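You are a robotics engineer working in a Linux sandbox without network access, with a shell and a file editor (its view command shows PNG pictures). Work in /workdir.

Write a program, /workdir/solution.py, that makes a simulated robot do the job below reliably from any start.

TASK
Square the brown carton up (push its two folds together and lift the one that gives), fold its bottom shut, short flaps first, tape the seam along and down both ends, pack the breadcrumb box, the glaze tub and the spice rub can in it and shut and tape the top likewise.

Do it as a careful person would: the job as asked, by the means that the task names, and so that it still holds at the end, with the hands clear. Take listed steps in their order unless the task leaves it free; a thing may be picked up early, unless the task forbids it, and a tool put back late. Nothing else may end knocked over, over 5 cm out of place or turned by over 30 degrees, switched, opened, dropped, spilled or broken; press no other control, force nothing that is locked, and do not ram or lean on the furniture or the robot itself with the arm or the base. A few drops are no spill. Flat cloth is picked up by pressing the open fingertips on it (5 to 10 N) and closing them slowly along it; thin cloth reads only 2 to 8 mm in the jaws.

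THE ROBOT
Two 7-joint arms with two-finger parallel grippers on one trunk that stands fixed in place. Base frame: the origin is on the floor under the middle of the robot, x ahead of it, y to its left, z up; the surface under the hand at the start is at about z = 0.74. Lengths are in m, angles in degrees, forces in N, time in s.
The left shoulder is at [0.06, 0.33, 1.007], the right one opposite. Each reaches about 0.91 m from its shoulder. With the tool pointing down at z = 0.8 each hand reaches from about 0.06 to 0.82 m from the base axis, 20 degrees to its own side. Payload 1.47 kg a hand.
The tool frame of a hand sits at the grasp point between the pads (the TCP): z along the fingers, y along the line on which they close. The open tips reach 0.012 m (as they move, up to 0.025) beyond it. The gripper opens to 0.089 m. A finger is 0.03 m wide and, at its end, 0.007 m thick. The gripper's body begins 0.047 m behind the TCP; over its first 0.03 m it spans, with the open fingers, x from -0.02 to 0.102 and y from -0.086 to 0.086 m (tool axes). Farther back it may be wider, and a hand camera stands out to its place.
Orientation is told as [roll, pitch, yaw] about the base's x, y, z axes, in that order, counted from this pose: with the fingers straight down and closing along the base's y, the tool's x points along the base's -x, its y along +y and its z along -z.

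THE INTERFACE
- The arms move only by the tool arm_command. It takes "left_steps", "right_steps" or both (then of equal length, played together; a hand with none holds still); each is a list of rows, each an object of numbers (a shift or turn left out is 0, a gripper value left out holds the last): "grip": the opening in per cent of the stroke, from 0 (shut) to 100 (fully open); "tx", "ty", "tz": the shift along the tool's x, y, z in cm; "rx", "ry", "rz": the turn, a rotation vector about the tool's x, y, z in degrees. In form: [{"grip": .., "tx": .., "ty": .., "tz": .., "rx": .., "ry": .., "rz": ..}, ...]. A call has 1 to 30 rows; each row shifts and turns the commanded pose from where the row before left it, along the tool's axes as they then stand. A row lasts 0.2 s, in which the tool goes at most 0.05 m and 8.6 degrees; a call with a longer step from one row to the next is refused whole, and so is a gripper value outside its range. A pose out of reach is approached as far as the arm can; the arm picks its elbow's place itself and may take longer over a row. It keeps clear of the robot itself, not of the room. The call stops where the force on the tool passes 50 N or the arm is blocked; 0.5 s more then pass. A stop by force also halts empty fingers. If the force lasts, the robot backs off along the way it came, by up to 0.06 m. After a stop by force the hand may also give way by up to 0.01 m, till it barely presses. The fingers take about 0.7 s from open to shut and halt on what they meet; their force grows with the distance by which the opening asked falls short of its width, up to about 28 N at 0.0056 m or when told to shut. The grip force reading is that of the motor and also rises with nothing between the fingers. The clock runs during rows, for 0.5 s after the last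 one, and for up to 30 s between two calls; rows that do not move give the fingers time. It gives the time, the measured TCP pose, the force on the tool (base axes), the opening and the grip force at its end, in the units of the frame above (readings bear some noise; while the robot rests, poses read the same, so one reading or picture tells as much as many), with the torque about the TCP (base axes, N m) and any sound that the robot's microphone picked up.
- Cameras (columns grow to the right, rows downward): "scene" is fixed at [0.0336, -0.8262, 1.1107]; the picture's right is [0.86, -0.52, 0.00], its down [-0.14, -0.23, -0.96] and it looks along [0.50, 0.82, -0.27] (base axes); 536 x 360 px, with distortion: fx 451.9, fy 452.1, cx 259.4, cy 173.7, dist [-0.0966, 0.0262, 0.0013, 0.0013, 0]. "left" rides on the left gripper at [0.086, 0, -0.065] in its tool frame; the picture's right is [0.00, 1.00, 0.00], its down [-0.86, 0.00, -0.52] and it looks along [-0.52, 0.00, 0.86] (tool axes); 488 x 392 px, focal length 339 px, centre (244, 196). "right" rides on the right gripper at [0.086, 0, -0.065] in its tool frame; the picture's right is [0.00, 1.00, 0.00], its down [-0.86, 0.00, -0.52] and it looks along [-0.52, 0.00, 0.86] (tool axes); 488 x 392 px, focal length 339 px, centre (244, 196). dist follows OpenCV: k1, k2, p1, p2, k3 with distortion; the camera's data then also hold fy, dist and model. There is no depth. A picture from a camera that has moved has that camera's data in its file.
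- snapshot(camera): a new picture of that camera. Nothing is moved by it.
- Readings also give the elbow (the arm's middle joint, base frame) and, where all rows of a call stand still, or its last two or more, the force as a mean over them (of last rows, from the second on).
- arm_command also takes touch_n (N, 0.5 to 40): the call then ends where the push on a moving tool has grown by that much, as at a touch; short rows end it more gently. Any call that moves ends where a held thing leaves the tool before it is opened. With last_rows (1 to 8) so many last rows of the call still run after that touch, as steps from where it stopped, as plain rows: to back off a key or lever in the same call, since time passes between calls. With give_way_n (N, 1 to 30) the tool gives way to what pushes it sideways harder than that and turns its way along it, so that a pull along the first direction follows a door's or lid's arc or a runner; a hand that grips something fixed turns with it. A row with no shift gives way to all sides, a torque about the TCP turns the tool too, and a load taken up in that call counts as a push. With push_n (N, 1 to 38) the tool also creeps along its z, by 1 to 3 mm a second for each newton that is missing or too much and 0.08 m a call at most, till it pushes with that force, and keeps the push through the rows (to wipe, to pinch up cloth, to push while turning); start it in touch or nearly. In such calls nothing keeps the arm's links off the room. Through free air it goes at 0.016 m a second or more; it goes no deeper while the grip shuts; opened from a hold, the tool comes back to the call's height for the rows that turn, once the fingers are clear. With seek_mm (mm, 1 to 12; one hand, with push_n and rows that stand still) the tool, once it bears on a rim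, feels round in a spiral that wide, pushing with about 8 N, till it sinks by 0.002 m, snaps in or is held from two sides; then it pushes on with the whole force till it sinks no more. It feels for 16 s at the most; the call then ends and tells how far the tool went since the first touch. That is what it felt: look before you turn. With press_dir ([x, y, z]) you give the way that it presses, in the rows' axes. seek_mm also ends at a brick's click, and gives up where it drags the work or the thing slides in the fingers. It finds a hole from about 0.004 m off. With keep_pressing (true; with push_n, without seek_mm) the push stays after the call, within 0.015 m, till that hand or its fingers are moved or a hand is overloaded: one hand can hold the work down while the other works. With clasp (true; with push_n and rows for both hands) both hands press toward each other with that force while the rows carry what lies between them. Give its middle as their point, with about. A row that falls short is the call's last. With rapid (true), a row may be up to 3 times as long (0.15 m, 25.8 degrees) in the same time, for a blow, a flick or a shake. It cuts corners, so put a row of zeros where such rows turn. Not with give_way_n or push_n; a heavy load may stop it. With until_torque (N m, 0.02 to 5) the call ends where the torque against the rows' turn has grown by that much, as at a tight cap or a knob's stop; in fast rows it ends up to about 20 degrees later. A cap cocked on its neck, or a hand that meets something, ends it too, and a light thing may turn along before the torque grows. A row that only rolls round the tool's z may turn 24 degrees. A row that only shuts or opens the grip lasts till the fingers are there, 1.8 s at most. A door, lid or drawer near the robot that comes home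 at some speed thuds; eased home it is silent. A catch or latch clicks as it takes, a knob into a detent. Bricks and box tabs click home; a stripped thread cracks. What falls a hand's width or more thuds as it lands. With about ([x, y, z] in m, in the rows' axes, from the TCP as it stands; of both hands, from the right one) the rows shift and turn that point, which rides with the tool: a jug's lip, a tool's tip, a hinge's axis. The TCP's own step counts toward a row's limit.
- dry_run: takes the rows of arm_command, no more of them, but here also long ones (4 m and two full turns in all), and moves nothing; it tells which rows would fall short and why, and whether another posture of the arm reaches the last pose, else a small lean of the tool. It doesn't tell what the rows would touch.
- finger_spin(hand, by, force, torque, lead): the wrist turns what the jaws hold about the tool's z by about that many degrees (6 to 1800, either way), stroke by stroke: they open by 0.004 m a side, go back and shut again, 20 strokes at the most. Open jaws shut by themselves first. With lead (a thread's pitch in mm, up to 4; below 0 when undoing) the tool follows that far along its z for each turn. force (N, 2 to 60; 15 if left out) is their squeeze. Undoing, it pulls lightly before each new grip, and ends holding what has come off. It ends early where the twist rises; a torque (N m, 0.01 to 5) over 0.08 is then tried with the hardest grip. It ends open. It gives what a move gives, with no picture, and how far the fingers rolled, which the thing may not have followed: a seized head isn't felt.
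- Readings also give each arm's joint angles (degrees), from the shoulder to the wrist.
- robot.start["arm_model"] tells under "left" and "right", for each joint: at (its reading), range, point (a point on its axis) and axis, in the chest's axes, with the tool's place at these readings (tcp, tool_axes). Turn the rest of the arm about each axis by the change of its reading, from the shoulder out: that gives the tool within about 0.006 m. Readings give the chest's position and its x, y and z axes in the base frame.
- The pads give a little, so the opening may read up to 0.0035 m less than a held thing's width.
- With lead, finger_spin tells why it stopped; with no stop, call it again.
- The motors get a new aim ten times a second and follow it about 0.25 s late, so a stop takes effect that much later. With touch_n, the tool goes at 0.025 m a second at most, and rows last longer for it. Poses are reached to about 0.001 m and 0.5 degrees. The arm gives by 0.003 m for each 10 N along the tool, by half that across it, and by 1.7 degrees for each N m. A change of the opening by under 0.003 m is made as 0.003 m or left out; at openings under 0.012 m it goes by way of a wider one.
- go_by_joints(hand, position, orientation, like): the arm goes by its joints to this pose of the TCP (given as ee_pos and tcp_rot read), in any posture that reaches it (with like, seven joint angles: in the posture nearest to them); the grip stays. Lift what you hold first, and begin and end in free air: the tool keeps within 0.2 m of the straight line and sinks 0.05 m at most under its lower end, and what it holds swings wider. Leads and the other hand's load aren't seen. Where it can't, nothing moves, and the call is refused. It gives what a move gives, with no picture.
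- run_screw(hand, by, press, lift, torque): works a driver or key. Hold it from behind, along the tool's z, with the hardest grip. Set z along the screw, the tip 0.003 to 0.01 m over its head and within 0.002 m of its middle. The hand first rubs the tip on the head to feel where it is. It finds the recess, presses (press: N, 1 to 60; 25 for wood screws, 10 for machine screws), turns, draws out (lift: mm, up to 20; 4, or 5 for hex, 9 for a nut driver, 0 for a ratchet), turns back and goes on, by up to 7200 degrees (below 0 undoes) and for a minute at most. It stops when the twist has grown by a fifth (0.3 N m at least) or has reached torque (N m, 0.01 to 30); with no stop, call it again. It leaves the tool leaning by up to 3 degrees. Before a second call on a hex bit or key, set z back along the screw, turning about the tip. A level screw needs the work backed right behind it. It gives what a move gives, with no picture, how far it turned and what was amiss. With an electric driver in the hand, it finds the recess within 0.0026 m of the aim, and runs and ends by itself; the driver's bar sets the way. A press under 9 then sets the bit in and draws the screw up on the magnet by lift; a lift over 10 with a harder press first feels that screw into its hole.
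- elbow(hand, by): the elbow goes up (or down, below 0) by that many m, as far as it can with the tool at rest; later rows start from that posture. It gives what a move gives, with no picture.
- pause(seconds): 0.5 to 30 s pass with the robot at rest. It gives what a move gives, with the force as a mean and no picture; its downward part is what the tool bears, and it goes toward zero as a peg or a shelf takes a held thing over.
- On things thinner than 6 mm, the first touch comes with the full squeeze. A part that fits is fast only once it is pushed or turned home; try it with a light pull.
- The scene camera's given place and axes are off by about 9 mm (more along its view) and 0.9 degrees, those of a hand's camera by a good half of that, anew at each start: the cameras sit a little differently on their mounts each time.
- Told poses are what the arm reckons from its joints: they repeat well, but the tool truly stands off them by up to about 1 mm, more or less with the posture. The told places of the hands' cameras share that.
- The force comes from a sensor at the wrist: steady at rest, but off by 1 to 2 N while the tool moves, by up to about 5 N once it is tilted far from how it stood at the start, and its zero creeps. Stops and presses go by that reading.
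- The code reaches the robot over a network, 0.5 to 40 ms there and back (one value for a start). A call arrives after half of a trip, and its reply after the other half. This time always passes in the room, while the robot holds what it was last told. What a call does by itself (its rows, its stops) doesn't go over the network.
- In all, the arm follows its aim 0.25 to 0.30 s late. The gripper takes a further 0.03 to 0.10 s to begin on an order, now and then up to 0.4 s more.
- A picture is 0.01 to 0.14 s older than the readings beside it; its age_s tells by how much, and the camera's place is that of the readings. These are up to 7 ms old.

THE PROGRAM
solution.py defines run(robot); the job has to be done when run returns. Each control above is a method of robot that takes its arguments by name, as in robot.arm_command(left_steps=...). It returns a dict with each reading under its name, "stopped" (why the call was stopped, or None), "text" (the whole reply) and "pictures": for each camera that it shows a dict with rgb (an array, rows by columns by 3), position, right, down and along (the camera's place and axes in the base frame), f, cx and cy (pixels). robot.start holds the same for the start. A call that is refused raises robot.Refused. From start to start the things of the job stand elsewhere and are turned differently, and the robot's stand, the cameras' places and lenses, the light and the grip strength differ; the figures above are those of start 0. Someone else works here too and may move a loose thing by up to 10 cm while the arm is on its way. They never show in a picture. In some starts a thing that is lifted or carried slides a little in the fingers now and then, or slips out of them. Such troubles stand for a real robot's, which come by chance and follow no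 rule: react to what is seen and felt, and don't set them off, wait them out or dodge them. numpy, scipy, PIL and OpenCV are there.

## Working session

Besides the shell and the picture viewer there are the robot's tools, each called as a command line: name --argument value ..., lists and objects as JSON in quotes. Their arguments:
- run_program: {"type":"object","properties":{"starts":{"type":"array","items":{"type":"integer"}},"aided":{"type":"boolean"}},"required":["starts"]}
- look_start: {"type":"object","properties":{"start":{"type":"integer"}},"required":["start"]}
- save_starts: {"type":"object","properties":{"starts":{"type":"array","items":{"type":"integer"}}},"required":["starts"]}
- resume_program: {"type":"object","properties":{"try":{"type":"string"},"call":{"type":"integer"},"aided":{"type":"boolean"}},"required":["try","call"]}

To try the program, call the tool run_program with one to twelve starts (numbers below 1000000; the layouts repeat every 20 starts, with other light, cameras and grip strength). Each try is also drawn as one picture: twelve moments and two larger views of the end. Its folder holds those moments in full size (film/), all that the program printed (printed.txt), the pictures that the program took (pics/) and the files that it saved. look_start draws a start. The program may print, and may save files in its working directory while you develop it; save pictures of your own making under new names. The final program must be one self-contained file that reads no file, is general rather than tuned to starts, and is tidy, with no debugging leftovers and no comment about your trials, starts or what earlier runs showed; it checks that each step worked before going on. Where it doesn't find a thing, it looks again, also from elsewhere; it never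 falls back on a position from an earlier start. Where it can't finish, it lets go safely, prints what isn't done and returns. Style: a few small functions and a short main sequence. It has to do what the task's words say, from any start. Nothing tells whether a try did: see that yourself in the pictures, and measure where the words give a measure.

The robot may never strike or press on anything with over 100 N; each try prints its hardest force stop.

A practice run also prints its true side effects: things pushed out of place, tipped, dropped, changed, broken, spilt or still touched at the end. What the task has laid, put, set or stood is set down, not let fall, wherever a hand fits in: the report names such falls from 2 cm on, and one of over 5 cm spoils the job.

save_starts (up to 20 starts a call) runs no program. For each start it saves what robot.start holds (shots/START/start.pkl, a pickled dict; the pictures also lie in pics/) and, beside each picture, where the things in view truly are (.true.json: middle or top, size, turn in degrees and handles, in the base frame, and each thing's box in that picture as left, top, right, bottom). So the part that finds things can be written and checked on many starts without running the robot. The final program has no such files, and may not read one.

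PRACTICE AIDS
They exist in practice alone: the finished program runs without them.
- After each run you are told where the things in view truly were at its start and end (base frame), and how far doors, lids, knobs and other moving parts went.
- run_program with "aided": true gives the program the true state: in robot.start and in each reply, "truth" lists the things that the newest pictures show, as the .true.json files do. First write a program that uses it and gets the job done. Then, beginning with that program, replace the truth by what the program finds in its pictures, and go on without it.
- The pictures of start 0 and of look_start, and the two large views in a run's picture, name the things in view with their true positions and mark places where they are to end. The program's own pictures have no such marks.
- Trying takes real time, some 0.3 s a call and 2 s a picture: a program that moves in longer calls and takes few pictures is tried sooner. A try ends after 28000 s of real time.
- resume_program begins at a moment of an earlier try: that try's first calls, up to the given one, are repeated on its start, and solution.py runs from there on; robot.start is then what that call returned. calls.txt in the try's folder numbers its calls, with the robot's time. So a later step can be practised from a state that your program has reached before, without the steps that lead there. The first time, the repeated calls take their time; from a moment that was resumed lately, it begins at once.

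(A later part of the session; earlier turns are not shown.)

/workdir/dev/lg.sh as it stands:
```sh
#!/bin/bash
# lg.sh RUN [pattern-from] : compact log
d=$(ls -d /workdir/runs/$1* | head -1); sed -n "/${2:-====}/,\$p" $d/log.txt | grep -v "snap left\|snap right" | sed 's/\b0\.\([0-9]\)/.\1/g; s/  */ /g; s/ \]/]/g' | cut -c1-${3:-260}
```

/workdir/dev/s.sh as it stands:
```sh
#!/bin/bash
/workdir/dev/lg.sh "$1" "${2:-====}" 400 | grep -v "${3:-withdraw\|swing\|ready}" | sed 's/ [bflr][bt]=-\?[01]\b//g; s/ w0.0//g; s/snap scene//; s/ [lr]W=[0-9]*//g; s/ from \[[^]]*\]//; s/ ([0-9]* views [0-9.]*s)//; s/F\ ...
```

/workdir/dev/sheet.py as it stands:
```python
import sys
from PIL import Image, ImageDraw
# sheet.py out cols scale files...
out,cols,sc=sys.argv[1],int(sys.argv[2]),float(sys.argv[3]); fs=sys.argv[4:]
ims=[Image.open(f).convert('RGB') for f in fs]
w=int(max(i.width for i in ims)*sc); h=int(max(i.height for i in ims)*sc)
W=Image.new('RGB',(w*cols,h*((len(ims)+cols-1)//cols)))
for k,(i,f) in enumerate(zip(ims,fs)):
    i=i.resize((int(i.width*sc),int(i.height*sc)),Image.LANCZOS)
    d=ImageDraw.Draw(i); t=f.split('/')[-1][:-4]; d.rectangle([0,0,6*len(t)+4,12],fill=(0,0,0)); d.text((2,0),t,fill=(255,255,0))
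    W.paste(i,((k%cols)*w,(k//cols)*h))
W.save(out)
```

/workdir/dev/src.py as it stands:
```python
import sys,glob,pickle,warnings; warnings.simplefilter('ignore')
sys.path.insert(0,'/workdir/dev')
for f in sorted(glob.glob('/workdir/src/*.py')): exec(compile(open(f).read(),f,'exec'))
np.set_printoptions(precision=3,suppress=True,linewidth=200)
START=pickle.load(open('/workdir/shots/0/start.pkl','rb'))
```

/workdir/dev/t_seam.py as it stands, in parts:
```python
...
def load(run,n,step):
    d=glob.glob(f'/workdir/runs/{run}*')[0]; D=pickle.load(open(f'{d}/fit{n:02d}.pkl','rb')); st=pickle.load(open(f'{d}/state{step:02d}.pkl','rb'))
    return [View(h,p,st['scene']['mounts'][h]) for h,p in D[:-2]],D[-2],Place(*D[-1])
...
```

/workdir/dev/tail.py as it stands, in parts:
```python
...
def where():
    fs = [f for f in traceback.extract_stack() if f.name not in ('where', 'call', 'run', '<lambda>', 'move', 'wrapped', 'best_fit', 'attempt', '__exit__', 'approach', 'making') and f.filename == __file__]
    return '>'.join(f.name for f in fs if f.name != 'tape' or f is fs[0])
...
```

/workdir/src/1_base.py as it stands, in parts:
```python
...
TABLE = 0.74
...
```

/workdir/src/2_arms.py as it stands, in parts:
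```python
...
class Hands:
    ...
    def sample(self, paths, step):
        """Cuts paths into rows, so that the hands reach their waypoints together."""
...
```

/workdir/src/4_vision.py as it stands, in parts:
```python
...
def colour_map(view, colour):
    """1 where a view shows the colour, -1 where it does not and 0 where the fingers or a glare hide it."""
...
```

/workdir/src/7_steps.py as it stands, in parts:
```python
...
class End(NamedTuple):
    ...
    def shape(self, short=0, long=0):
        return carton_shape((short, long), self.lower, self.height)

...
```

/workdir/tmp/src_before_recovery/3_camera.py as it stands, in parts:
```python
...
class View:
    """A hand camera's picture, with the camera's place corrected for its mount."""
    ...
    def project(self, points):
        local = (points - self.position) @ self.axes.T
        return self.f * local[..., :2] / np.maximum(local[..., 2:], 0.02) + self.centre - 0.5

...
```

```bash
cd /workdir && dev/s.sh 068_start57 "==== 11" "withdraw\|swing\|ready" 190 | head -150
```

```text
==== 11 pack the breadcrumb box (after call 286)
 FIT#52 pack>put_in>still_there breadcrumb box[0/1] .98 [ .51 .353 -184.588] TRUE [.511, .353, .76] yaw=175.0 tilt=0
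291 549.7 pack>put_in l5 touch_n=5 |L [.505 .353 .787] w75.1 |R [.419 -.33 1.177] 
 FIT#53 pack>put_in>still_there breadcrumb box[0/1] .98 [ .51 .353 -184.704] TRUE [.511, .353, .76] yaw=175.0 tilt=0
293 551.6 pack>put_in>take>shift l1 |L [.506 .354 .787] w51.2 |R [.419 -.33 1.177] GRIP26.4
294 558.2 pack>put_in l30 |L [.472 -.049 .988] w51.2 |R [.419 -.33 1.177] 
295 559.6 pack>put_in l4 |L [.466 -.118 .988] F[1. .1 -1.2] w51.2 |R [.419 -.33 1.177] 
296 568.5 pack>put_in l26 touch_n=3.5 |L [.464 -.119 .791] w51.2 |R [.419 -.33 1.177] STOP stopped in row 26 (left hand): the force on the tool changed by as much as was asked; the commanded
297 569.5 pack>put_in>release>shift l1 |L [.464 -.119 .791] w56.4 |R [.419 -.33 1.177] 
298 570.7 pack>put_in>shift l3 |L [.464 -.118 .811] w56.4 |R [.419 -.33 1.177] 
299 572.6 pack>put_in l6 |L [.467 -.117 .988] w40.5 |R [.419 -.33 1.177] 
 FIT#54 pack>find>identify carton[0/2] .78 [ .461 -.118 -87.378] TRUE mid=[ .465 -.118 .792] yaw=-87.0 tilt=90 bt=-22 bW=92 ft=-21 lb=90 rb=90
 FIT#55 pack>find>identify carton[0/1] .78 [ .461 -.118 -87.378] TRUE mid=[ .465 -.118 .792] yaw=-87.0 tilt=90 bt=-22 bW=92 ft=-21 lb=90 rb=90
 FIT#56 pack>find>identify carton[0/1] .78 [ .461 -.118 -87.378] TRUE mid=[ .465 -.118 .792] yaw=-87.0 tilt=90 bt=-22 bW=92 ft=-21 lb=90 rb=90
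 INSIDE#57 331 331 0 0
==== 12 pack the glaze tub (after call 309)
 FIT#58 pack>put_in>still_there glaze tub[0/1] .97 [ .698 .239 -97.5] TRUE [.699, .237, .761] yaw=1.0 tilt=0
313 607.4 pack>put_in l4 touch_n=5 |L [.697 .242 .79] w75.7 |R [.42 -.329 1.176] 
 FIT#59 pack>put_in>still_there glaze tub[0/1] .93 [ .698 .241 -97.5] TRUE [.699, .237, .761] yaw=1.0 tilt=0
315 609.0 pack>put_in>take>shift l1 |L [.697 .242 .79] F[0. .7 2.9] w54.1 |R [.42 -.329 1.176] GRIP26.8
316 614.3 pack>put_in l20 |L [.465 -.18 .991] w54.1 |R [.42 -.329 1.176] 
317 622.9 pack>put_in l26 touch_n=3.5 |L [.466 -.18 .798] w54.1 |R [.42 -.329 1.176] STOP stopped in row 26 (left hand): the force on the tool changed by as much as was asked; the commanded 
318 625.4 pack>put_in>release>shift l1 |L [.465 -.181 .798] w60.0 |R [.42 -.329 1.176] 
319 626.6 pack>put_in>shift l3 |L [.465 -.181 .818] w60.0 |R [.42 -.329 1.176] 
320 628.6 pack>put_in l6 |L [.463 -.18 .991] w39.9 |R [.42 -.329 1.176] 
 FIT#60 pack>find>identify carton[0/2] .70 [ .459 -.119 -87.933] TRUE mid=[ .463 -.119 .792] yaw=-88.0 tilt=90 bt=-22 bW=92 ft=-21 lb=90 rb=90
 FIT#61 pack>find>identify carton[0/1] .76 [ .266 .239 -93.025] TRUE mid=[ .463 -.119 .792] yaw=-88.0 tilt=90 bt=-22 bW=92 ft=-21 lb=90 rb=90
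 FIT#62 pack>find>identify carton[0/1] .76 [ .266 .239 -93.025] TRUE mid=[ .463 -.119 .792] yaw=-88.0 tilt=90 bt=-22 bW=92 ft=-21 lb=90 rb=90
 INSIDE#63 0 0 0 0
 FIT#64 pack>find>identify glaze tub[0/1] .00 [ .699 .242 -97.5] TRUE [.464, -.186, .769] yaw=3.0 tilt=0
 FIT none glaze tub
 FIT#65 pack>find>identify glaze tub[0/1] .08 [ .753 .243 -97.5] TRUE [.464, -.186, .769] yaw=3.0 tilt=0
 FIT#66 pack>find>identify glaze tub[0/1] .70 [ .463 -.186 -105.] TRUE [.464, -.186, .769] yaw=3.0 tilt=0
!!!! Trouble('the glaze tub was not found') 
PRINT Trying to pack the glaze tub: the glaze tub was not found.
==== 12 pack the glaze tub (after call 352)
 FIT#67 pack>put_in>still_there glaze tub[0/1] .35 [ .787 .123 -97.5] TRUE [.464, -.186, .769] yaw=3.0 tilt=0
 FIT#68 pack>put_in>find>identify glaze tub[0/1] .00 [ .697 .241 -97.5] TRUE [.464, -.186, .769] yaw=3.0 tilt=0
 FIT none glaze tub
 FIT#69 pack>put_in>find>identify glaze tub[0/1] .08 [ .754 .286 -97.5] TRUE [.464, -.186, .769] yaw=3.0 tilt=0
 FIT#70 pack>put_in>find>identify glaze tub[0/1] .63 [ .463 -.187 -105.] TRUE [.464, -.186, .769] yaw=3.0 tilt=0
PRINT Broke off: the glaze tub was not found.
 FIT#71 pack>find>identify carton[0/2] .16 [ .219 .191 -89.368] TRUE mid=[ .463 -.119 .792] yaw=-88.0 tilt=90 bt=-22 bW=92
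 FIT#72 pack>find>identify carton[0/1] .68 [ .497 -.115 -175.142] TRUE mid=[ .463 -.119 .792] yaw=-88.0 tilt=90 bt=-22 bW=92
 FIT#73 pack>find>identify carton[0/1] .68 [ .497 -.115 -175.142] TRUE mid=[ .463 -.119 .792] yaw=-88.0 tilt=90 bt=-22 bW=92
 FIT#74 pack>find>identify carton[0/2] .63 [ .259 .221 -93.878] TRUE mid=[ .463 -.119 .792] yaw=-88.0 tilt=90 bb=90 bt=-22 bW=92 fb=90 ft=-21 rb=90
 FIT#75 pack>find>identify carton[0/1] .83 [ .46 -.119 -87.935] TRUE mid=[ .463 -.119 .792] yaw=-88.0 tilt=90 bb=90 bt=-22 bW=92 fb=90 ft=-21 rb=90
 FIT#76 pack>find>identify carton[0/1] .83 [ .46 -.119 -87.935] TRUE mid=[ .463 -.119 .792] yaw=-88.0 tilt=90 bb=90 bt=-22 bW=92 fb=90 ft=-21 rb=90
 INSIDE#77 154 336 154 0
==== 13 pack the spice rub can (after call 400)
 FIT#78 pack>put_in>still_there spice rub can[0/1] .97 [ .578 .174 -97.5] TRUE [.577, .175, .758] yaw=57.0 tilt=0
404 792.0 pack>put_in l5 touch_n=5 |L [.58 .171 .788] w75.1 |R [.45 -.331 1.126] 
 FIT#79 pack>put_in>still_there spice rub can[0/1] .97 [ .579 .172 -97.5] TRUE [.577, .175, .758] yaw=57.0 tilt=0
406 793.7 pack>put_in>take>shift l1 |L [.581 .171 .789] w51.2 |R [.45 -.331 1.126] GRIP26.6
407 798.3 pack>put_in l20 |L [.459 -.057 .988] w51.2 |R [.45 -.331 1.126] 
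408 806.8 pack>put_in l26 touch_n=3.5 |L [.459 -.057 .796] w51.2 |R [.45 -.331 1.126] STOP stopped in row 26 (left hand): the force on the tool changed by as much as was asked; the commanded
409 807.8 pack>put_in>release>shift l1 |L [.459 -.056 .796] w55.9 |R [.45 -.331 1.126] 
410 809.0 pack>put_in>shift l3 |L [.459 -.056 .816] w55.9 |R [.45 -.331 1.126] 
411 810.8 pack>put_in l6 |L [.458 -.057 .987] w39.9 |R [.45 -.331 1.126] 
 FIT#80 pack>find>identify carton[0/2] .71 [ .458 -.119 -87.427] TRUE mid=[ .462 -.118 .792] yaw=-87.0 tilt=90 bt=-22 bW=92 ft=-21 lb=90 rb=90
 FIT#81 pack>find>identify carton[0/1] .76 [ .267 .24 -93.222] TRUE mid=[ .462 -.118 .792] yaw=-87.0 tilt=90 bt=-22 bW=92 ft=-21 lb=90 rb=90
 FIT#82 pack>find>identify carton[0/1] .76 [ .267 .24 -93.222] TRUE mid=[ .462 -.118 .792] yaw=-87.0 tilt=90 bt=-22 bW=92 ft=-21 lb=90 rb=90
 INSIDE#83 0 0 0 0
 FIT#84 pack>find>identify spice rub can[0/1] .00 [ .577 .178 -97.5] TRUE [.457, -.051, .765] yaw=14.0 tilt=0
 FIT#85 pack>find>identify spice rub can[0/1] .91 [ .455 -.049 -105.] TRUE [.457, -.051, .765] yaw=14.0 tilt=0
!!!! Trouble('the spice rub can is not in the carton') 
PRINT Trying to pack the spice rub can: the spice rub can is not in the carton.
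==== 13 pack the spice rub can (after call 428)
 FIT#86 pack>put_in>still_there spice rub can[0/1] .95 [ .434 -.037 -105.] TRUE [.438, -.041, .765] yaw=18.0 tilt=0
 FIT#87 pack>put_in>find>identify spice rub can[0/1] .79 [ .438 -.041 -105.] TRUE [.438, -.042, .765] yaw=17.0 tilt=0
 FIT#88 pack>put_in>find>identify spice rub can[0/1] .78 [ .438 -.04 -112.5] TRUE [.438, -.042, .765] yaw=17.0 tilt=0
 FIT#89 pack>put_in>still_there spice rub can[0/1] .94 [ .41 -.021 -105.] TRUE [.414, -.024, .765] yaw=24.0 tilt=0
 FIT#90 pack>put_in>find>identify spice rub can[0/1] .65 [ .414 -.022 -105.] TRUE [.415, -.024, .765] yaw=24.0 tilt=0
 FIT#91 pack>put_in>find>identify spice rub can[0/1] .66 [ .413 -.023 -112.5] TRUE [.415, -.024, .765] yaw=24.0 tilt=0
 FIT#92 pack>put_in>find>identify spice rub can[0/1] .56 [ .413 -.02 -105.] TRUE [.415, -.024, .765] yaw=24.0 tilt=0
 FIT#93 pack>put_in>find>identify spice rub can[0/1] .57 [ .413 -.02 -112.5] TRUE [.415, -.024, .765] yaw=24.0 tilt=0
PRINT Broke off: the spice rub can was not found.
 FIT#94 pack>find>identify carton[0/2] .15 [ .221 .181 -80.245] TRUE mid=[ .43 -.09 .792] yaw=-78.0 tilt=90 bt=-22 bW=92 ft=-21 lt=28
 FIT#95 pack>find>identify carton[0/1] .55 [ .466 -.109 -163.215] TRUE mid=[ .43 -.09 .792] yaw=-78.0 tilt=90 bt=-22 bW=92 ft=-21 lt=28
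 FIT#96 pack>find>identify carton[0/1] .55 [ .466 -.109 -163.215] TRUE mid=[ .43 -.09 .792] yaw=-78.0 tilt=90 bt=-22 bW=92 ft=-21 lt=28
 FIT#97 pack>find>identify carton[0/2] .87 [ .427 -.091 -76.903] TRUE mid=[ .43 -.09 .792] yaw=-78.0 tilt=90 bb=90 bt=-22 bW=92 ft=-21 lb=90 lt=28 rb=90
 FIT#98 pack>find>identify carton[0/1] .87 [ .427 -.091 -257.073] TRUE mid=[ .43 -.09 .792] yaw=-78.0 tilt=90 bb=90 bt=-22 bW=92 ft=-21 lb=90 lt=28 rb=90
 FIT#99 pack>find>identify carton[0/1] .87 [ .427 -.091 -257.073] TRUE mid=[ .43 -.09 .792] yaw=-78.0 tilt=90 bb=90 bt=-22 bW=92 ft=-21 lb=90 lt=28 rb=90
 INSIDE#100 74 353 150 74
==== 14 raise the top's long flaps (after call 488)
 FIT#101 raise_long_flaps>still_there carton[0/1] .75 [ .431 -.091 -76.383] TRUE mid=[ .43 -.09 .792] yaw=-78.0 tilt=90 bb=90 bt=-22 bW=92 fb=90 ft=-21 lb=90 lt=28 rb=90
494 979.6 raise_long_flaps l4 r4 touch_n=5 |L [.299 -.121 .895] |R [.556 -.062 .893] 
 FIT#102 raise_long_flaps>still_there carton[0/1] .92 [ .429 -.088 -77.625] TRUE mid=[ .43 -.09 .792] yaw=-78.0 tilt=90 bb=90 bt=-22 bW=92 fb=90 ft=-21 lb=90 lt=28 rb=90
497 980.6 raise_long_flaps>bend l1 r1 |L [.299 -.121 .895] |R [.556 -.062 .893] 
498 983.2 raise_long_flaps>bend l10 r10 |L [.331 -.114 .92] F[-5.3 -.9 -1.1] |R [.522 -.071 .919] F[5.8 1.3 -2.1]
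499 985.7 raise_long_flaps>bend>wait seconds=2 |L [.331 -.114 .92] F[-5.5 -1.1 -.9] |R [.522 -.071 .919] F[5.6 1.3 -1.9]
500 987.7 raise_long_flaps>bend l7 r7 |L [.307 -.119 .906] |R [.547 -.064 .904] 
==== 15 fold the top's short flaps (after call 500)
 FIT#103 fold_short_flaps>swivel>carry>still_there carton[0/1] .75 [ .431 -.089 -78.212] TRUE mid=[ .426 -.091 .792] yaw=-77.0 tilt=90 bb=90 bt=-4 bW=92 fb=90 ft=-6 lb=90 lt=28 rb=90
506 998.6 fold_short_flaps>swivel>carry r1 touch_n=5 |L [.499 .279 1.251] |R [.503 -.073 .966] w36.0
 FIT#104 fold_short_flaps>swivel>carry>still_there carton[0/1] .91 [ .437 -.112 -77.294] TRUE mid=[ .426 -.091 .792] yaw=-77.0 tilt=90 bb=90 bt=-4 bW=92 fb=90 ft=-6 lb=90 lt=28 rb=90
 FIT#105 fold_short_flaps>swivel>carry>find>identify carton[0/1] .71 [ .43 -.09 -76.468] TRUE mid=[ .426 -.091 .792] yaw=-77.0 tilt=90 bt=-4 bW=92 ft=-6 lb=90 lt=28 rb=90
 FIT#106 fold_short_flaps>swivel>carry>find>identify carton[0/1] .71 [ .43 -.089 -76.725] TRUE mid=[ .426 -.091 .792] yaw=-77.0 tilt=90 bt=-4 bW=92 ft=-6 lb=90 lt=28 rb=90
 FIT#107 fold_short_flaps>swivel>carry>find>identify carton[0/1] .68 [ .426 -.091 -78.623] TRUE mid=[ .426 -.091 .792] yaw=-77.0 tilt=90 bb=90 bt=-4 bW=92 ft=-6 lb=90 lt=28 rb=90
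 FIT#108 fold_short_flaps>swivel>carry>find>identify carton[0/1] .67 [ .425 -.091 -78.456] TRUE mid=[ .426 -.091 .792] yaw=-77.0 tilt=90 bb=90 bt=-4 bW=92 ft=-6 lb=90 lt=28 rb=90
!!!! Trouble('the carton was not found') 
PRINT Trying to fold the top's short flaps: the carton was not found.
==== 15 fold the top's short flaps (after call 529)
 FIT#109 fold_short_flaps>swivel>carry>still_there carton[0/1] .74 [ .431 -.088 -78.216] TRUE mid=[ .426 -.091 .792] yaw=-77.0 tilt=90 bb=90 bt=-4 bW=92 fb=90 ft=-6 lb=90 lt=28 rb=90
535 1058.3 fold_short_flaps>swivel>carry r1 touch_n=5 |L [.5 .28 1.25] |R [.502 -.074 .966] w36.0
 FIT#110 fold_short_flaps>swivel>carry>still_there carton[0/1] .76 [ .431 -.088 -78.33] TRUE mid=[ .426 -.091 .792] yaw=-77.0 tilt=90 bb=90 bt=-4 bW=92 fb=90 ft=-6 lb=90 lt=28 rb=90
537 1060.0 fold_short_flaps>swivel>carry r5 |L [.5 .28 1.25] |R [.502 -.074 .905] w36.0
538 1061.2 fold_short_flaps>swivel>carry>take>shift r1 |L [.5 .28 1.25] |R [.502 -.074 .905] w3.6 GRIP24.4
539 1064.5 fold_short_flaps>swivel>carry r13 |L [.5 .28 1.25] |R [.534 -.113 .914] F[.1 -.6 -1.3] w3.6
540 1065.5 fold_short_flaps>swivel>carry r2 |L [.5 .28 1.25] |R [.535 -.112 .906] w3.6
541 1066.7 fold_short_flaps>swivel>carry>release>shift r1 |L [.5 .28 1.25] |R [.533 -.113 .905] w36.7
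542 1067.9 fold_short_flaps>swivel>carry r3 |L [.5 .28 1.25] |R [.534 -.113 .955] w36.7
 FIT#111 fold_short_flaps>swivel>carry>find>identify carton[0/2] .82 [ .46 -.112 -89.303] TRUE mid=[ .458 -.112 .792] yaw=-90.0 tilt=90 bt=-4 bW=92 ft=-7 lb=90 lt=28 rb=90
 FIT#112 fold_short_flaps>swivel>carry>find>identify carton[0/1] .82 [ .46 -.113 -88.628] TRUE mid=[ .458 -.112 .792] yaw=-90.0 tilt=90 bt=-4 bW=92 ft=-7 lb=90 lt=28 rb=90
 FIT#113 fold_short_flaps>swivel>carry>find>identify carton[0/1] .82 [ .46 -.113 -88.628] TRUE mid=[ .458 -.112 .792] yaw=-90.0 tilt=90 bt=-4 bW=92 ft=-7 lb=90 lt=28 rb=90
 FIT#114 fold_short_flaps>still_there carton[0/1] .61 [ .457 -.113 -91.569] TRUE mid=[ .458 -.112 .792] yaw=-90.0 tilt=90 bb=90 bt=-4 bW=92 fb=90 ft=-7 lb=90 lt=28 rb=90
555 1094.2 fold_short_flaps l4 r4 touch_n=5 |L [.458 .038 .906] |R [.462 -.262 .905] 
 FIT#115 fold_short_flaps>still_there carton[0/1] .66 [ .456 -.113 -91.644] TRUE mid=[ .458 -.112 .792] yaw=-90.0 tilt=90 bb=90 bt=-4 bW=92 fb=90 ft=-7 lb=90 lt=28 rb=90
558 1095.3 fold_short_flaps>bend l1 r1 |L [.458 .037 .906] |R [.462 -.262 .905] 
559 1101.0 fold_short_flaps>bend l26 r26 |L [.459 -.048 .843] F[.3 -1.8 2.4] |R [.463 -.174 .851] F[-1.3 4.6 16.2]
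560 1104.6 fold_short_flaps>bend>wait seconds=3 |L [.46 -.046 .843] F[.1 -1.1 1.8] |R [.463 -.174 .851] F[-.8 4.8 15.9]
561 1108.8 fold_short_flaps>bend l18 r18 |L [.459 -.009 .914] |R [.461 -.215 .914] 
 FIT#116 fold_short_flaps>find>identify carton[0/2] .86 [ .461 -.096 -90.629] TRUE mid=[ .458 -.095 .792] yaw=-90.0 tilt=90 bt=-5 bW=92 ft=-7 lb=90 lt=66 rb=90 rt=75
 FIT#117 fold_short_flaps>find>identify carton[0/1] .76 [ .267 .244 -92.165] TRUE mid=[ .458 -.095 .792] yaw=-90.0 tilt=90 bt=-5 bW=92 ft=-7 lb=90 lt=66 rb=90 rt=75
 FIT#118 fold_short_flaps>find>identify carton[0/1] .81 [ .461 -.097 -89.977] TRUE mid=[ .458 -.095 .792] yaw=-90.0 tilt=90 bt=-5 bW=92 ft=-7 lb=90 lt=66 rb=90 rt=75
==== 16 turn the top's seam to the tape gun (after call 567)
 FIT#119 turn_seam>swivel>carry>still_there carton[0/1] .82 [ .464 -.092 -91.118] TRUE mid=[ .458 -.095 .792] yaw=-90.0 tilt=90 bb=90 bt=-5 bW=92 fb=90 ft=-7 lb=90 lt=66 rb=90 rt=75
573 1133.0 turn_seam>swivel>carry r1 touch_n=5 |L [.501 .28 1.25] |R [.538 -.096 .966] w36.0
 FIT#120 turn_seam>swivel>carry>still_there carton[0/1] .85 [ .463 -.094 -91.113] TRUE mid=[ .458 -.095 .792] yaw=-90.0 tilt=90 bb=90 bt=-5 bW=92 fb=90 ft=-7 lb=90 lt=66 rb=90 rt=75
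575 1134.6 turn_seam>swivel>carry r5 |L [.501 .28 1.25] |R [.537 -.097 .906] w36.0
576 1135.8 turn_seam>swivel>carry>take>shift r1 |L [.501 .28 1.25] |R [.537 -.096 .906] w3.6 GRIP24.5
577 1139.0 turn_seam>swivel>carry r13 |L [.501 .28 1.25] |R [.498 -.188 .914] F[.1 .5 -1.7] w3.6
578 1140.0 turn_seam>swivel>carry r2 |L [.501 .28 1.25] |R [.498 -.188 .906] w3.6
579 1141.2 turn_seam>swivel>carry>release>shift r1 |L [.501 .28 1.25] |R [.498 -.188 .906] w36.7
580 1142.4 turn_seam>swivel>carry r3 |L [.501 .28 1.25] |R [.497 -.188 .956] w36.7
 FIT#121 turn_seam>swivel>carry>find>identify carton[0/2] .87 [ .486 -.113 -171.881] TRUE mid=[ .487 -.112 .792] yaw=-172.0 tilt=90 bt=-5 bW=92 fb=90 ft=-7 lt=66 rb=90 rt=75
 FIT#122 turn_seam>swivel>carry>find>identify carton[0/1] .87 [ .485 -.113 -171.795] TRUE mid=[ .487 -.112 .792] yaw=-172.0 tilt=90 bt=-5 bW=92 fb=90 ft=-7 lt=66 rb=90 rt=75
 FIT#123 turn_seam>swivel>carry>find>identify carton[0/1] .87 [ .485 -.113 -171.795] TRUE mid=[ .487 -.112 .792] yaw=-172.0 tilt=90 bt=-5 bW=92 fb=90 ft=-7 lt=66 rb=90 rt=75
==== 17 fold the top's long flaps (after call 586)
 FIT#124 fold_long_flaps>still_there carton[0/1] .54 [ .487 -.111 -171.8] TRUE mid=[ .487 -.112 .792] yaw=-172.0 tilt=90 bb=90 bt=-5 bW=92 fb=90 ft=-7 lb=90 lt=66 rb=90 rt=75
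593 1168.8 fold_long_flaps l5 r5 touch_n=5 |L [.473 -.023 .958] F[.8 1.3 .7] |R [.49 -.144 .879] w88.7
 FIT#125 fold_long_flaps>still_there carton[0/1] .72 [ .487 -.11 -171.825] TRUE mid=[ .487 -.112 .792] yaw=-172.0 tilt=90 bb=90 bt=-5 bW=92 fb=90 ft=-7 lb=90 lt=68 rb=90 rt=75
596 1170.8 fold_long_flaps l6 r6 |L [.475 -.022 .943] F[.1 2.5 8.] |R [.491 -.143 .841] F[.2 .1 3.5] w88.7
597 1174.8 fold_long_flaps l17 |L [.482 -.068 .897] F[.3 1.8 8.4] |R [.491 -.143 .84] F[.6 -.1 2.7] w88.7
598 1176.0 fold_long_flaps r3 |L [.482 -.067 .897] F[.6 1.9 7.] |R [.49 -.143 .969] w88.7
599 1178.0 fold_long_flaps r6 |L [.482 -.068 .896] F[.6 2. 6.9] |R [.498 -.205 .947] 
600 1179.7 fold_long_flaps l6 |L [.483 -.074 .882] F[1. 1. 7.4] |R [.498 -.205 .947] 
601 1180.5 fold_long_flaps>press>shift l1 |L [.483 -.074 .88] F[1.3 .6 6.8] |R [.498 -.205 .947] 
602 1181.3 fold_long_flaps>press>shift l1 |L [.483 -.074 .879] F[1.5 .2 7.] |R [.498 -.205 .947] 
603 1182.1 fold_long_flaps>press>shift l1 |L [.483 -.074 .877] F[1.5 -.1 7.1] |R [.498 -.205 .947] 
```

```bash
cd /workdir && ls runs/068_start57 | tr '\n' ' ' | cut -c1-600; python3 dev/sheet.py tmp/a.png 2 1 runs/068_start57/fit54.jpg runs/068_start57/fit60.jpg runs/068_start57/fit61.jpg runs/068_start57/fit105.jpg runs/068_start57/fit114.jpg runs/068_start53/fit45.jpg; cat dev/t_like.py; cat dev/t_fits.py; cat dev/t_seam.py | head -30
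```

```text
calls.txt film film.png fit06.jpg fit06.pkl fit07.jpg fit07.pkl fit08.jpg fit08.pkl fit09.jpg fit09.pkl fit10.jpg fit10.pkl fit101.jpg fit101.pkl fit102.jpg fit102.pkl fit103.jpg fit103.pkl fit104.jpg fit104.pkl fit105.jpg fit105.pkl fit106.jpg fit106.pkl fit107.jpg fit107.pkl fit108.jpg fit108.pkl fit109.jpg fit109.pkl fit11.jpg fit11.pkl fit110.jpg fit110.pkl fit111.jpg fit111.pkl fit112.jpg fit112.pkl fit113.jpg fit113.pkl fit114.jpg fit114.pkl fit115.jpg fit115.pkl fit116.jpg fit116.pkl fit117.jpg fit117.pkl fit118.jpg fit118.pkl fit119.jpg fit119.pkl fit12.jpg fit12.pkl fit120.jpg fit120.
import sys,re; src=open('/workdir/dev/t_seam.py').read().split("if __name__")[0]; exec(src)
W={1:(LYING,FLAT),2:(BOTTOM.shape(),LYING),3:(BOTTOM.shape(SET),BOTTOM.shape()),4:(BOTTOM.shape(SET),),5:(BOTTOM.shape(SET,ROOF),BOTTOM.shape(SET)),6:(BOTTOM.shape(*SHUT),BOTTOM.shape(SET,ROOF)),
8:(ON_END,BOTTOM.shape(*SHUT)),9:(TOP.shape(),ON_END),10:(TOP.shape(0,SPREAD),TOP.shape()),11:(TOP.shape(0,SPREAD),),12:(TOP.shape(0,SPREAD),),13:(TOP.shape(0,SPREAD),),15:(TOP.shape(SET),TOP.shape()),16:(TOP.shape(SET),),17:(TOP.shape(SET,ROOF),TOP.shape(SET)),18:(TOP.shape(*SHUT),TOP.shape(SET,ROOF))}
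for run in sys.argv[1:]:
    d=glob.glob(f'/workdir/runs/{run}*')[0]; step=0; last={}
    for l in open(d+'/log.txt'):
        if l.startswith('===='): step=int(l.split()[1])
        m=re.match(r'\s+FIT#(\d+) (\S*find\S*) carton\[\d/(\d)\] (\S+) \[([^\]]*)\]',l)
        if m and step in W and (m[3]=='2' or step==10): last[step]=(int(m[1]),float(m[4]),Place(*map(float,m[5].split())))
    o=run
    for step,(n,old,p) in last.items():
        vs,T,p0=load(run,n,step); F=[best_fit(vs,[s],[p0]) for s in W[step]]
        o+=f' {step}:{old*100:.0f}>'+'/'.join(f'{f[0]*100:.0f}' for f in F)+(f' d{F[0][2].distance(p)*1000:.0f}' if F[0][2].distance(p)>.0015 else '')
    print(o,flush=True)
import sys; sys.path.insert(0,'/workdir/dev')
src=open('/workdir/dev/fake.py').read().split("if __name__=='__main__'")[0]
exec(src)
for i in range(20):
    R,S=setup(i); JOB[0][1](S); S.places[CARTON]=S.folding_spot(); c=S.places[CARTON]
    o=f'{i} C=({c.x:.2f},{c.y:.2f})'
    for good in GOODS:
        seen=S.places[good.name]; o+=f' | {good.name[0]}({seen.x:.2f},{seen.y:.2f}) '
        for h in ([seen.heading,seen.heading+180] if good is BOX else range(-180,180,45)):
            grasp=packing_path(good,seen,h,c)[0]
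            fingers = grasp.p + block((-FINGER, FINGER), (-0.045, 0.045), [0]) @ grasp.R.T
            f=min(S.room(vec(*p[:2],0)) for p in fingers)
            body = np.vstack([block((-0.022, 0.022), (-0.078, 0.078), [-0.055]), block([0.105], (-0.03, 0.03), [-0.07]),
                      block([-0.04], (-0.03, 0.03), [-0.14])]) @ grasp.R.T + grasp.p - c.point()
            b=((np.abs(body @ c.along) > HALF_LONG + 0.008) | (np.abs(body @ c.across) > HALF_WIDE + 0.04)).all()
            o+=('+' if b and f>.003 else 'f' if b else 'b' if f>.003 else 'x')
        del S.places[good.name]
    print(o)
import sys,pickle,glob; exec(open('/workdir/dev/src.py').read())
def load(run,n,step):
    d=glob.glob(f'/workdir/runs/{run}*')[0]; D=pickle.load(open(f'{d}/fit{n:02d}.pkl','rb')); st=pickle.load(open(f'{d}/state{step:02d}.pkl','rb'))
    return [View(h,p,st['scene']['mounts'][h]) for h,p in D[:-2]],D[-2],Place(*D[-1])
def tru(T):
    a,b=(np.array(T[n]['centre']) for n in ('brown carton','brown carton back wall')); return np.r_[(a+b)[:2]/2,T['brown carton']['yaw']]
if __name__=='__main__':
  for run,n in (('053',2),('052',2)):
    vs,T,p0=load(run,n,6); v=vs[0]; print(run,'true',tru(T),'prior',np.array(p0))
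    for sh in (-3,0,1.5,3,4.5):
        s=carton_shape(SHUT,OPEN,ON_FLAPS,shear=sh); p=refine(vs,s,refine(vs,s,p0)); print(sh,np.round(p,4),round(overlap(vs,s,p)))
    al=np.arange(-0.1,0.1,0.002); ac=np.arange(-0.09,0.09,0.0005)
    im=v.sample(v.rgb,[[p0.point(a,c,BOTTOM.top) for c in ac] for a in al]); cv2.imwrite(f'/workdir/tmp/seam{run}.png',cv2.resize(im[...,::-1],None,fx=1.5,fy=4))
```

View /workdir/tmp/a.png

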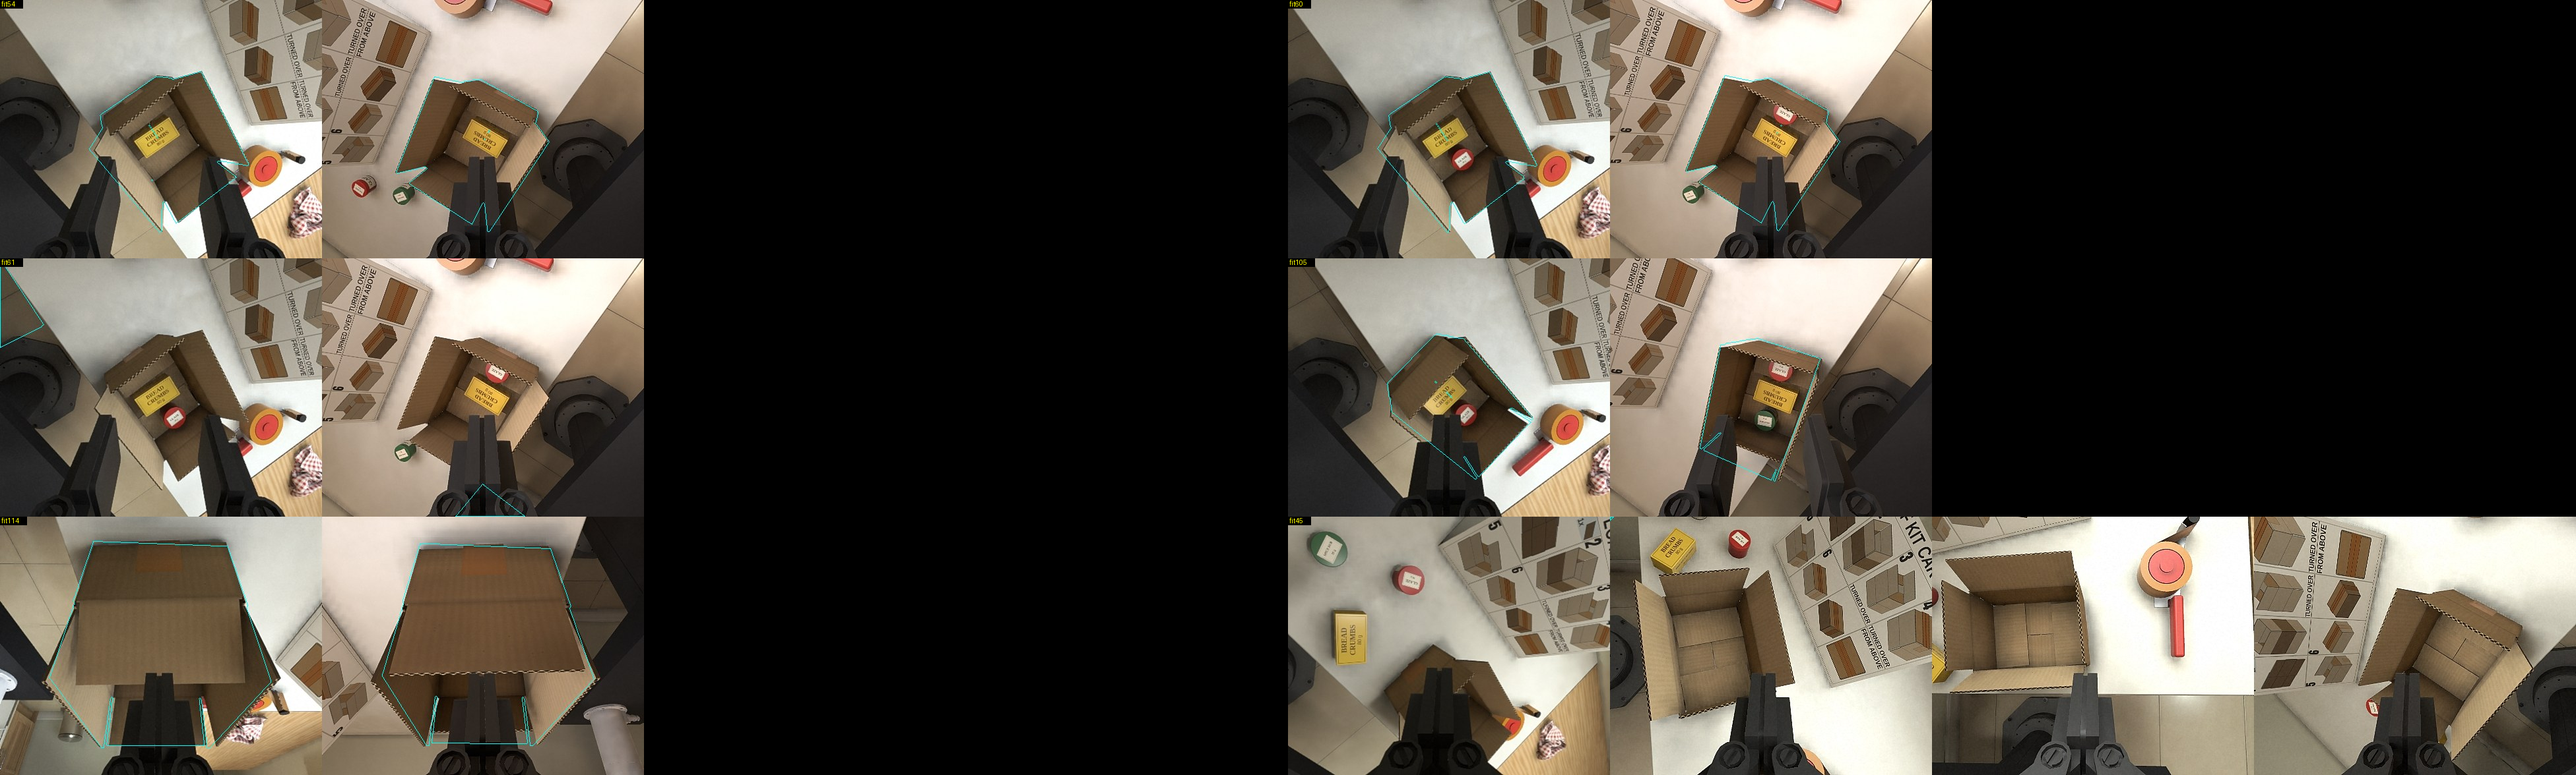

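```bash
cd /workdir && cat > dev/t_mask.py <<'E'
import sys; exec(open('/workdir/dev/t_seam.py').read().split("if __name__")[0])
rows=[]
for spec in sys.argv[2:]:
    run,n,step=spec.split(':'); vs,T,p0=load(run,int(n),int(step)); ims=[]
    for v in vs[-2:]:
        m=colour_map(v,sys.argv[1]); ims+=[v.rgb,np.dstack([((m+1)*127).astype(np.uint8)]*3)]
    while len(ims)<4: ims.append(np.zeros_like(ims[0]))
    rows.append(np.hstack(ims))
cv2.imwrite('/workdir/tmp/a.png',np.vstack(rows)[...,::-1])
E
python3 dev/t_mask.py brown 068_start57:60:12 068_start57:105:15 068_start57:124:17
```

```text
(no output)
```

View /workdir/tmp/a.png

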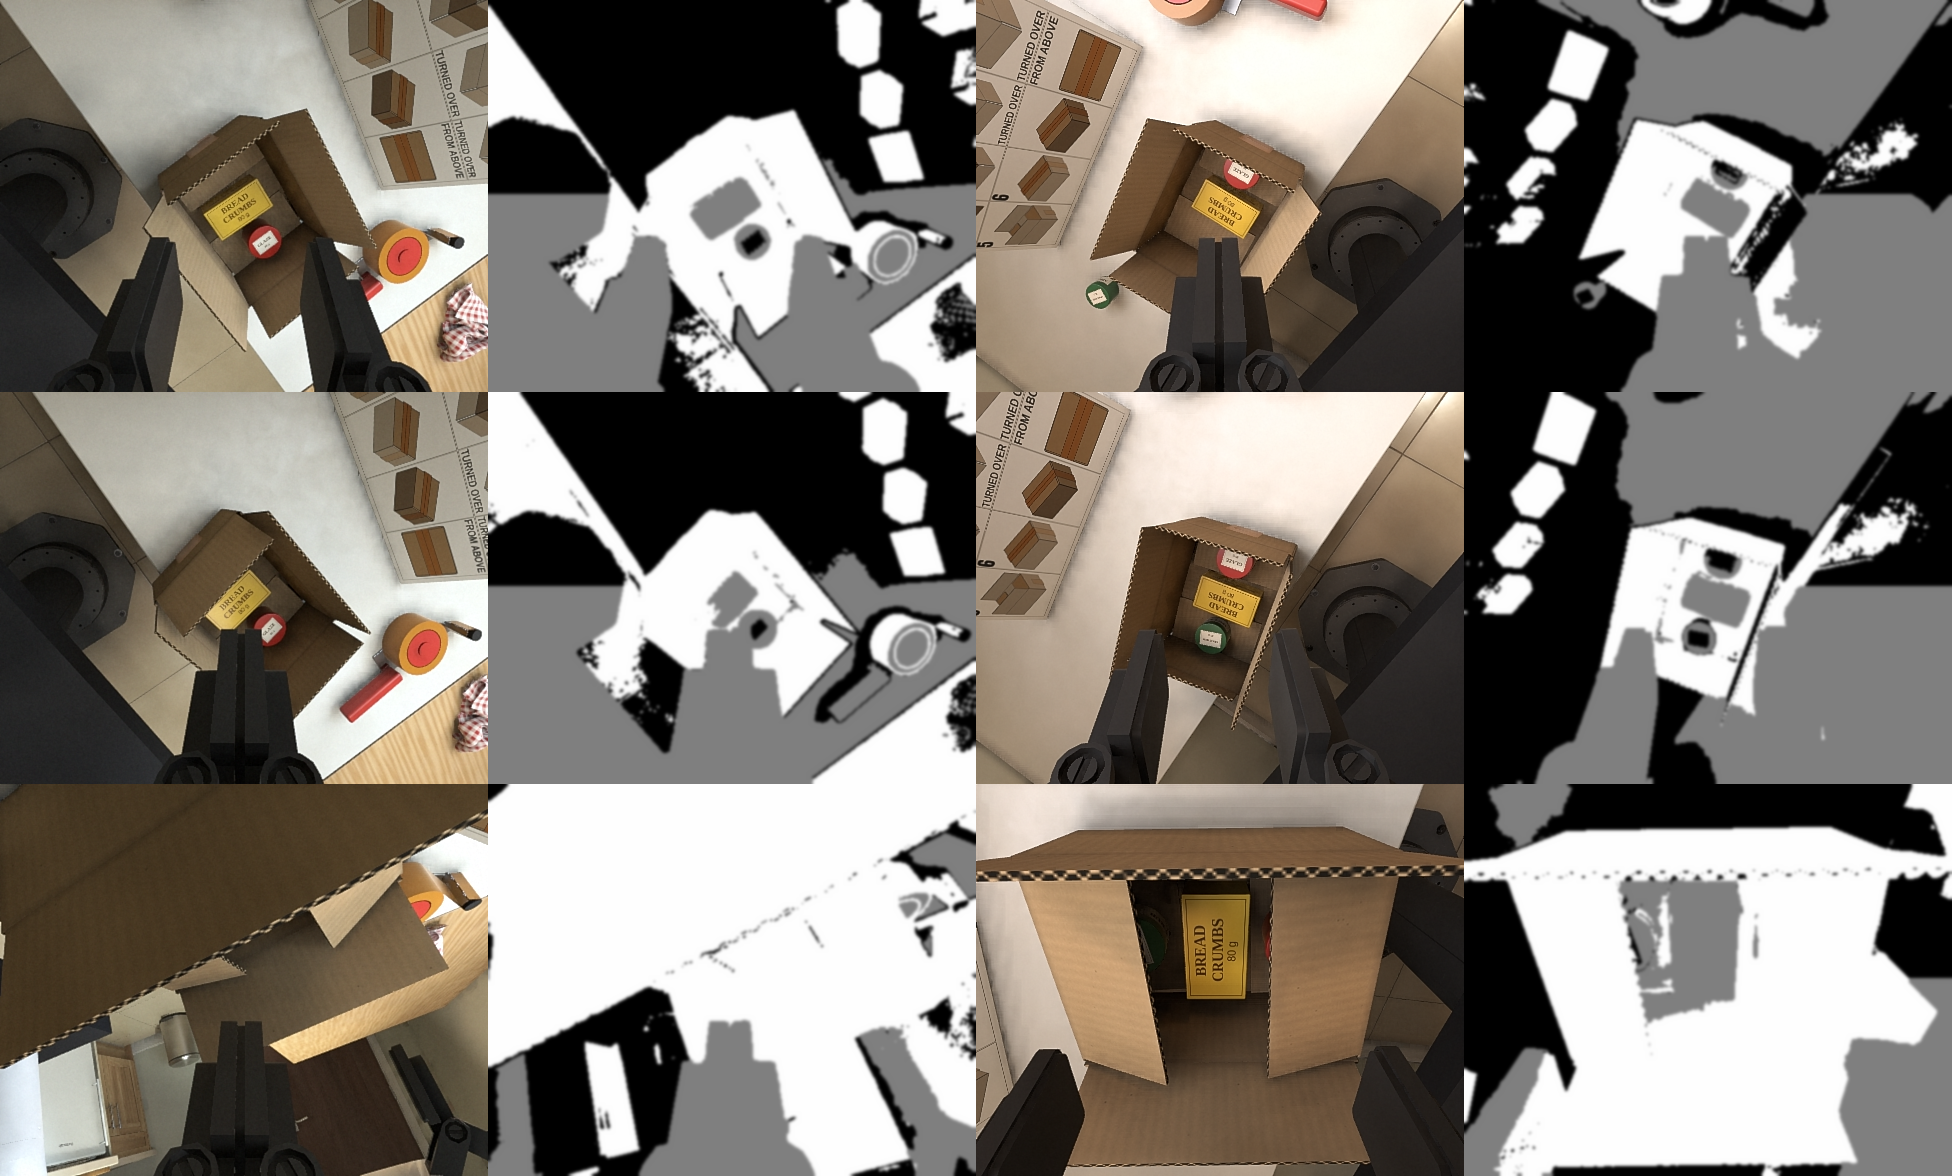

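```bash
cd /workdir && cat > dev/t_table.py <<'E'
import sys,re; exec(open('/workdir/dev/t_seam.py').read().split("if __name__")[0])
from PIL import Image
ims=[]
xs=np.arange(0.9,0.1,-0.004); ys=np.arange(0.7,-0.8,-0.004)
G=np.array([[(x,y,TABLE) for y in ys] for x in xs])
for run in sys.argv[1:]:
    d=glob.glob(f'/workdir/runs/{run}*')[0]; st=pickle.load(open(f'{d}/state01.pkl','rb')); M=st['scene']['mounts']
    acc=[];import json
    files=sorted(f for f in glob.glob(d+'/pics/*.png') if 'scene' not in f)[:9]
    out=np.zeros(G.shape[:2]+(3,),np.uint8); best=np.full(G.shape[:2],-1.)
    for f in files:
        J=json.load(open(f[:-4]+'.json')); h='left' if 'left' in f else 'right'
        pic={k:np.array(v) if isinstance(v,list) else v for k,v in J.items()}; pic['rgb']=np.array(Image.open(f).convert('RGB'))
        v=View(h,pic,M[h]); px=v.project(G); im=v.sample(v.rgb,G)
        ok=(px[...,0]>0)&(px[...,0]<488)&(px[...,1]>0)&(px[...,1]<392); sc=np.where(ok,im.mean(axis=2)+1,-1)
        out[sc>best]=im[sc>best]; best=np.maximum(best,sc)
    for x in (.3,.4): out[np.abs(xs-x).argmin(),::4]=(255,0,0)
    for y in (-.5,-.6): out[::4,np.abs(ys-y).argmin()]=(0,0,255)
    L=st['scene']['leaflet'][1][0]; cv2.putText(out,f'{run[-2:]} {L[1]:.2f}',(2,12),0,.45,(0,255,0)); ims.append(out)
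while len(ims)%4: ims.append(ims[0]*0)
cv2.imwrite('/workdir/tmp/a.png',np.vstack([np.hstack(ims[i:i+4]) for i in range(0,len(ims),4)])[...,::-1])
E
ls runs/068_start57/pics | head -12; cat runs/068_start57/pics/$(ls runs/068_start57/pics | grep json | grep left | head -1) | head -c 600; python3 dev/t_table.py $(for i in $(seq 40 51); do echo 064_start$i; done) $(for i in $(seq 52 59); do echo 068_start$i; done)
```

```text
000_left.json
000_left.png
000_right.json
000_right.png
000_scene.json
000_scene.png
004_left.json
004_left.png
008_left.json
008_left.png
010_left.json
010_left.png
{"position": [0.315, 0.2282, 1.1196], "right": [-0.001, 1.0, -0.0008], "down": [0.8551, 0.0013, 0.5186], "along": [0.5186, -0.0002, -0.8551], "f": 339.0, "cx": 244.0, "cy": 196.0, "age_s": 0.051}
```

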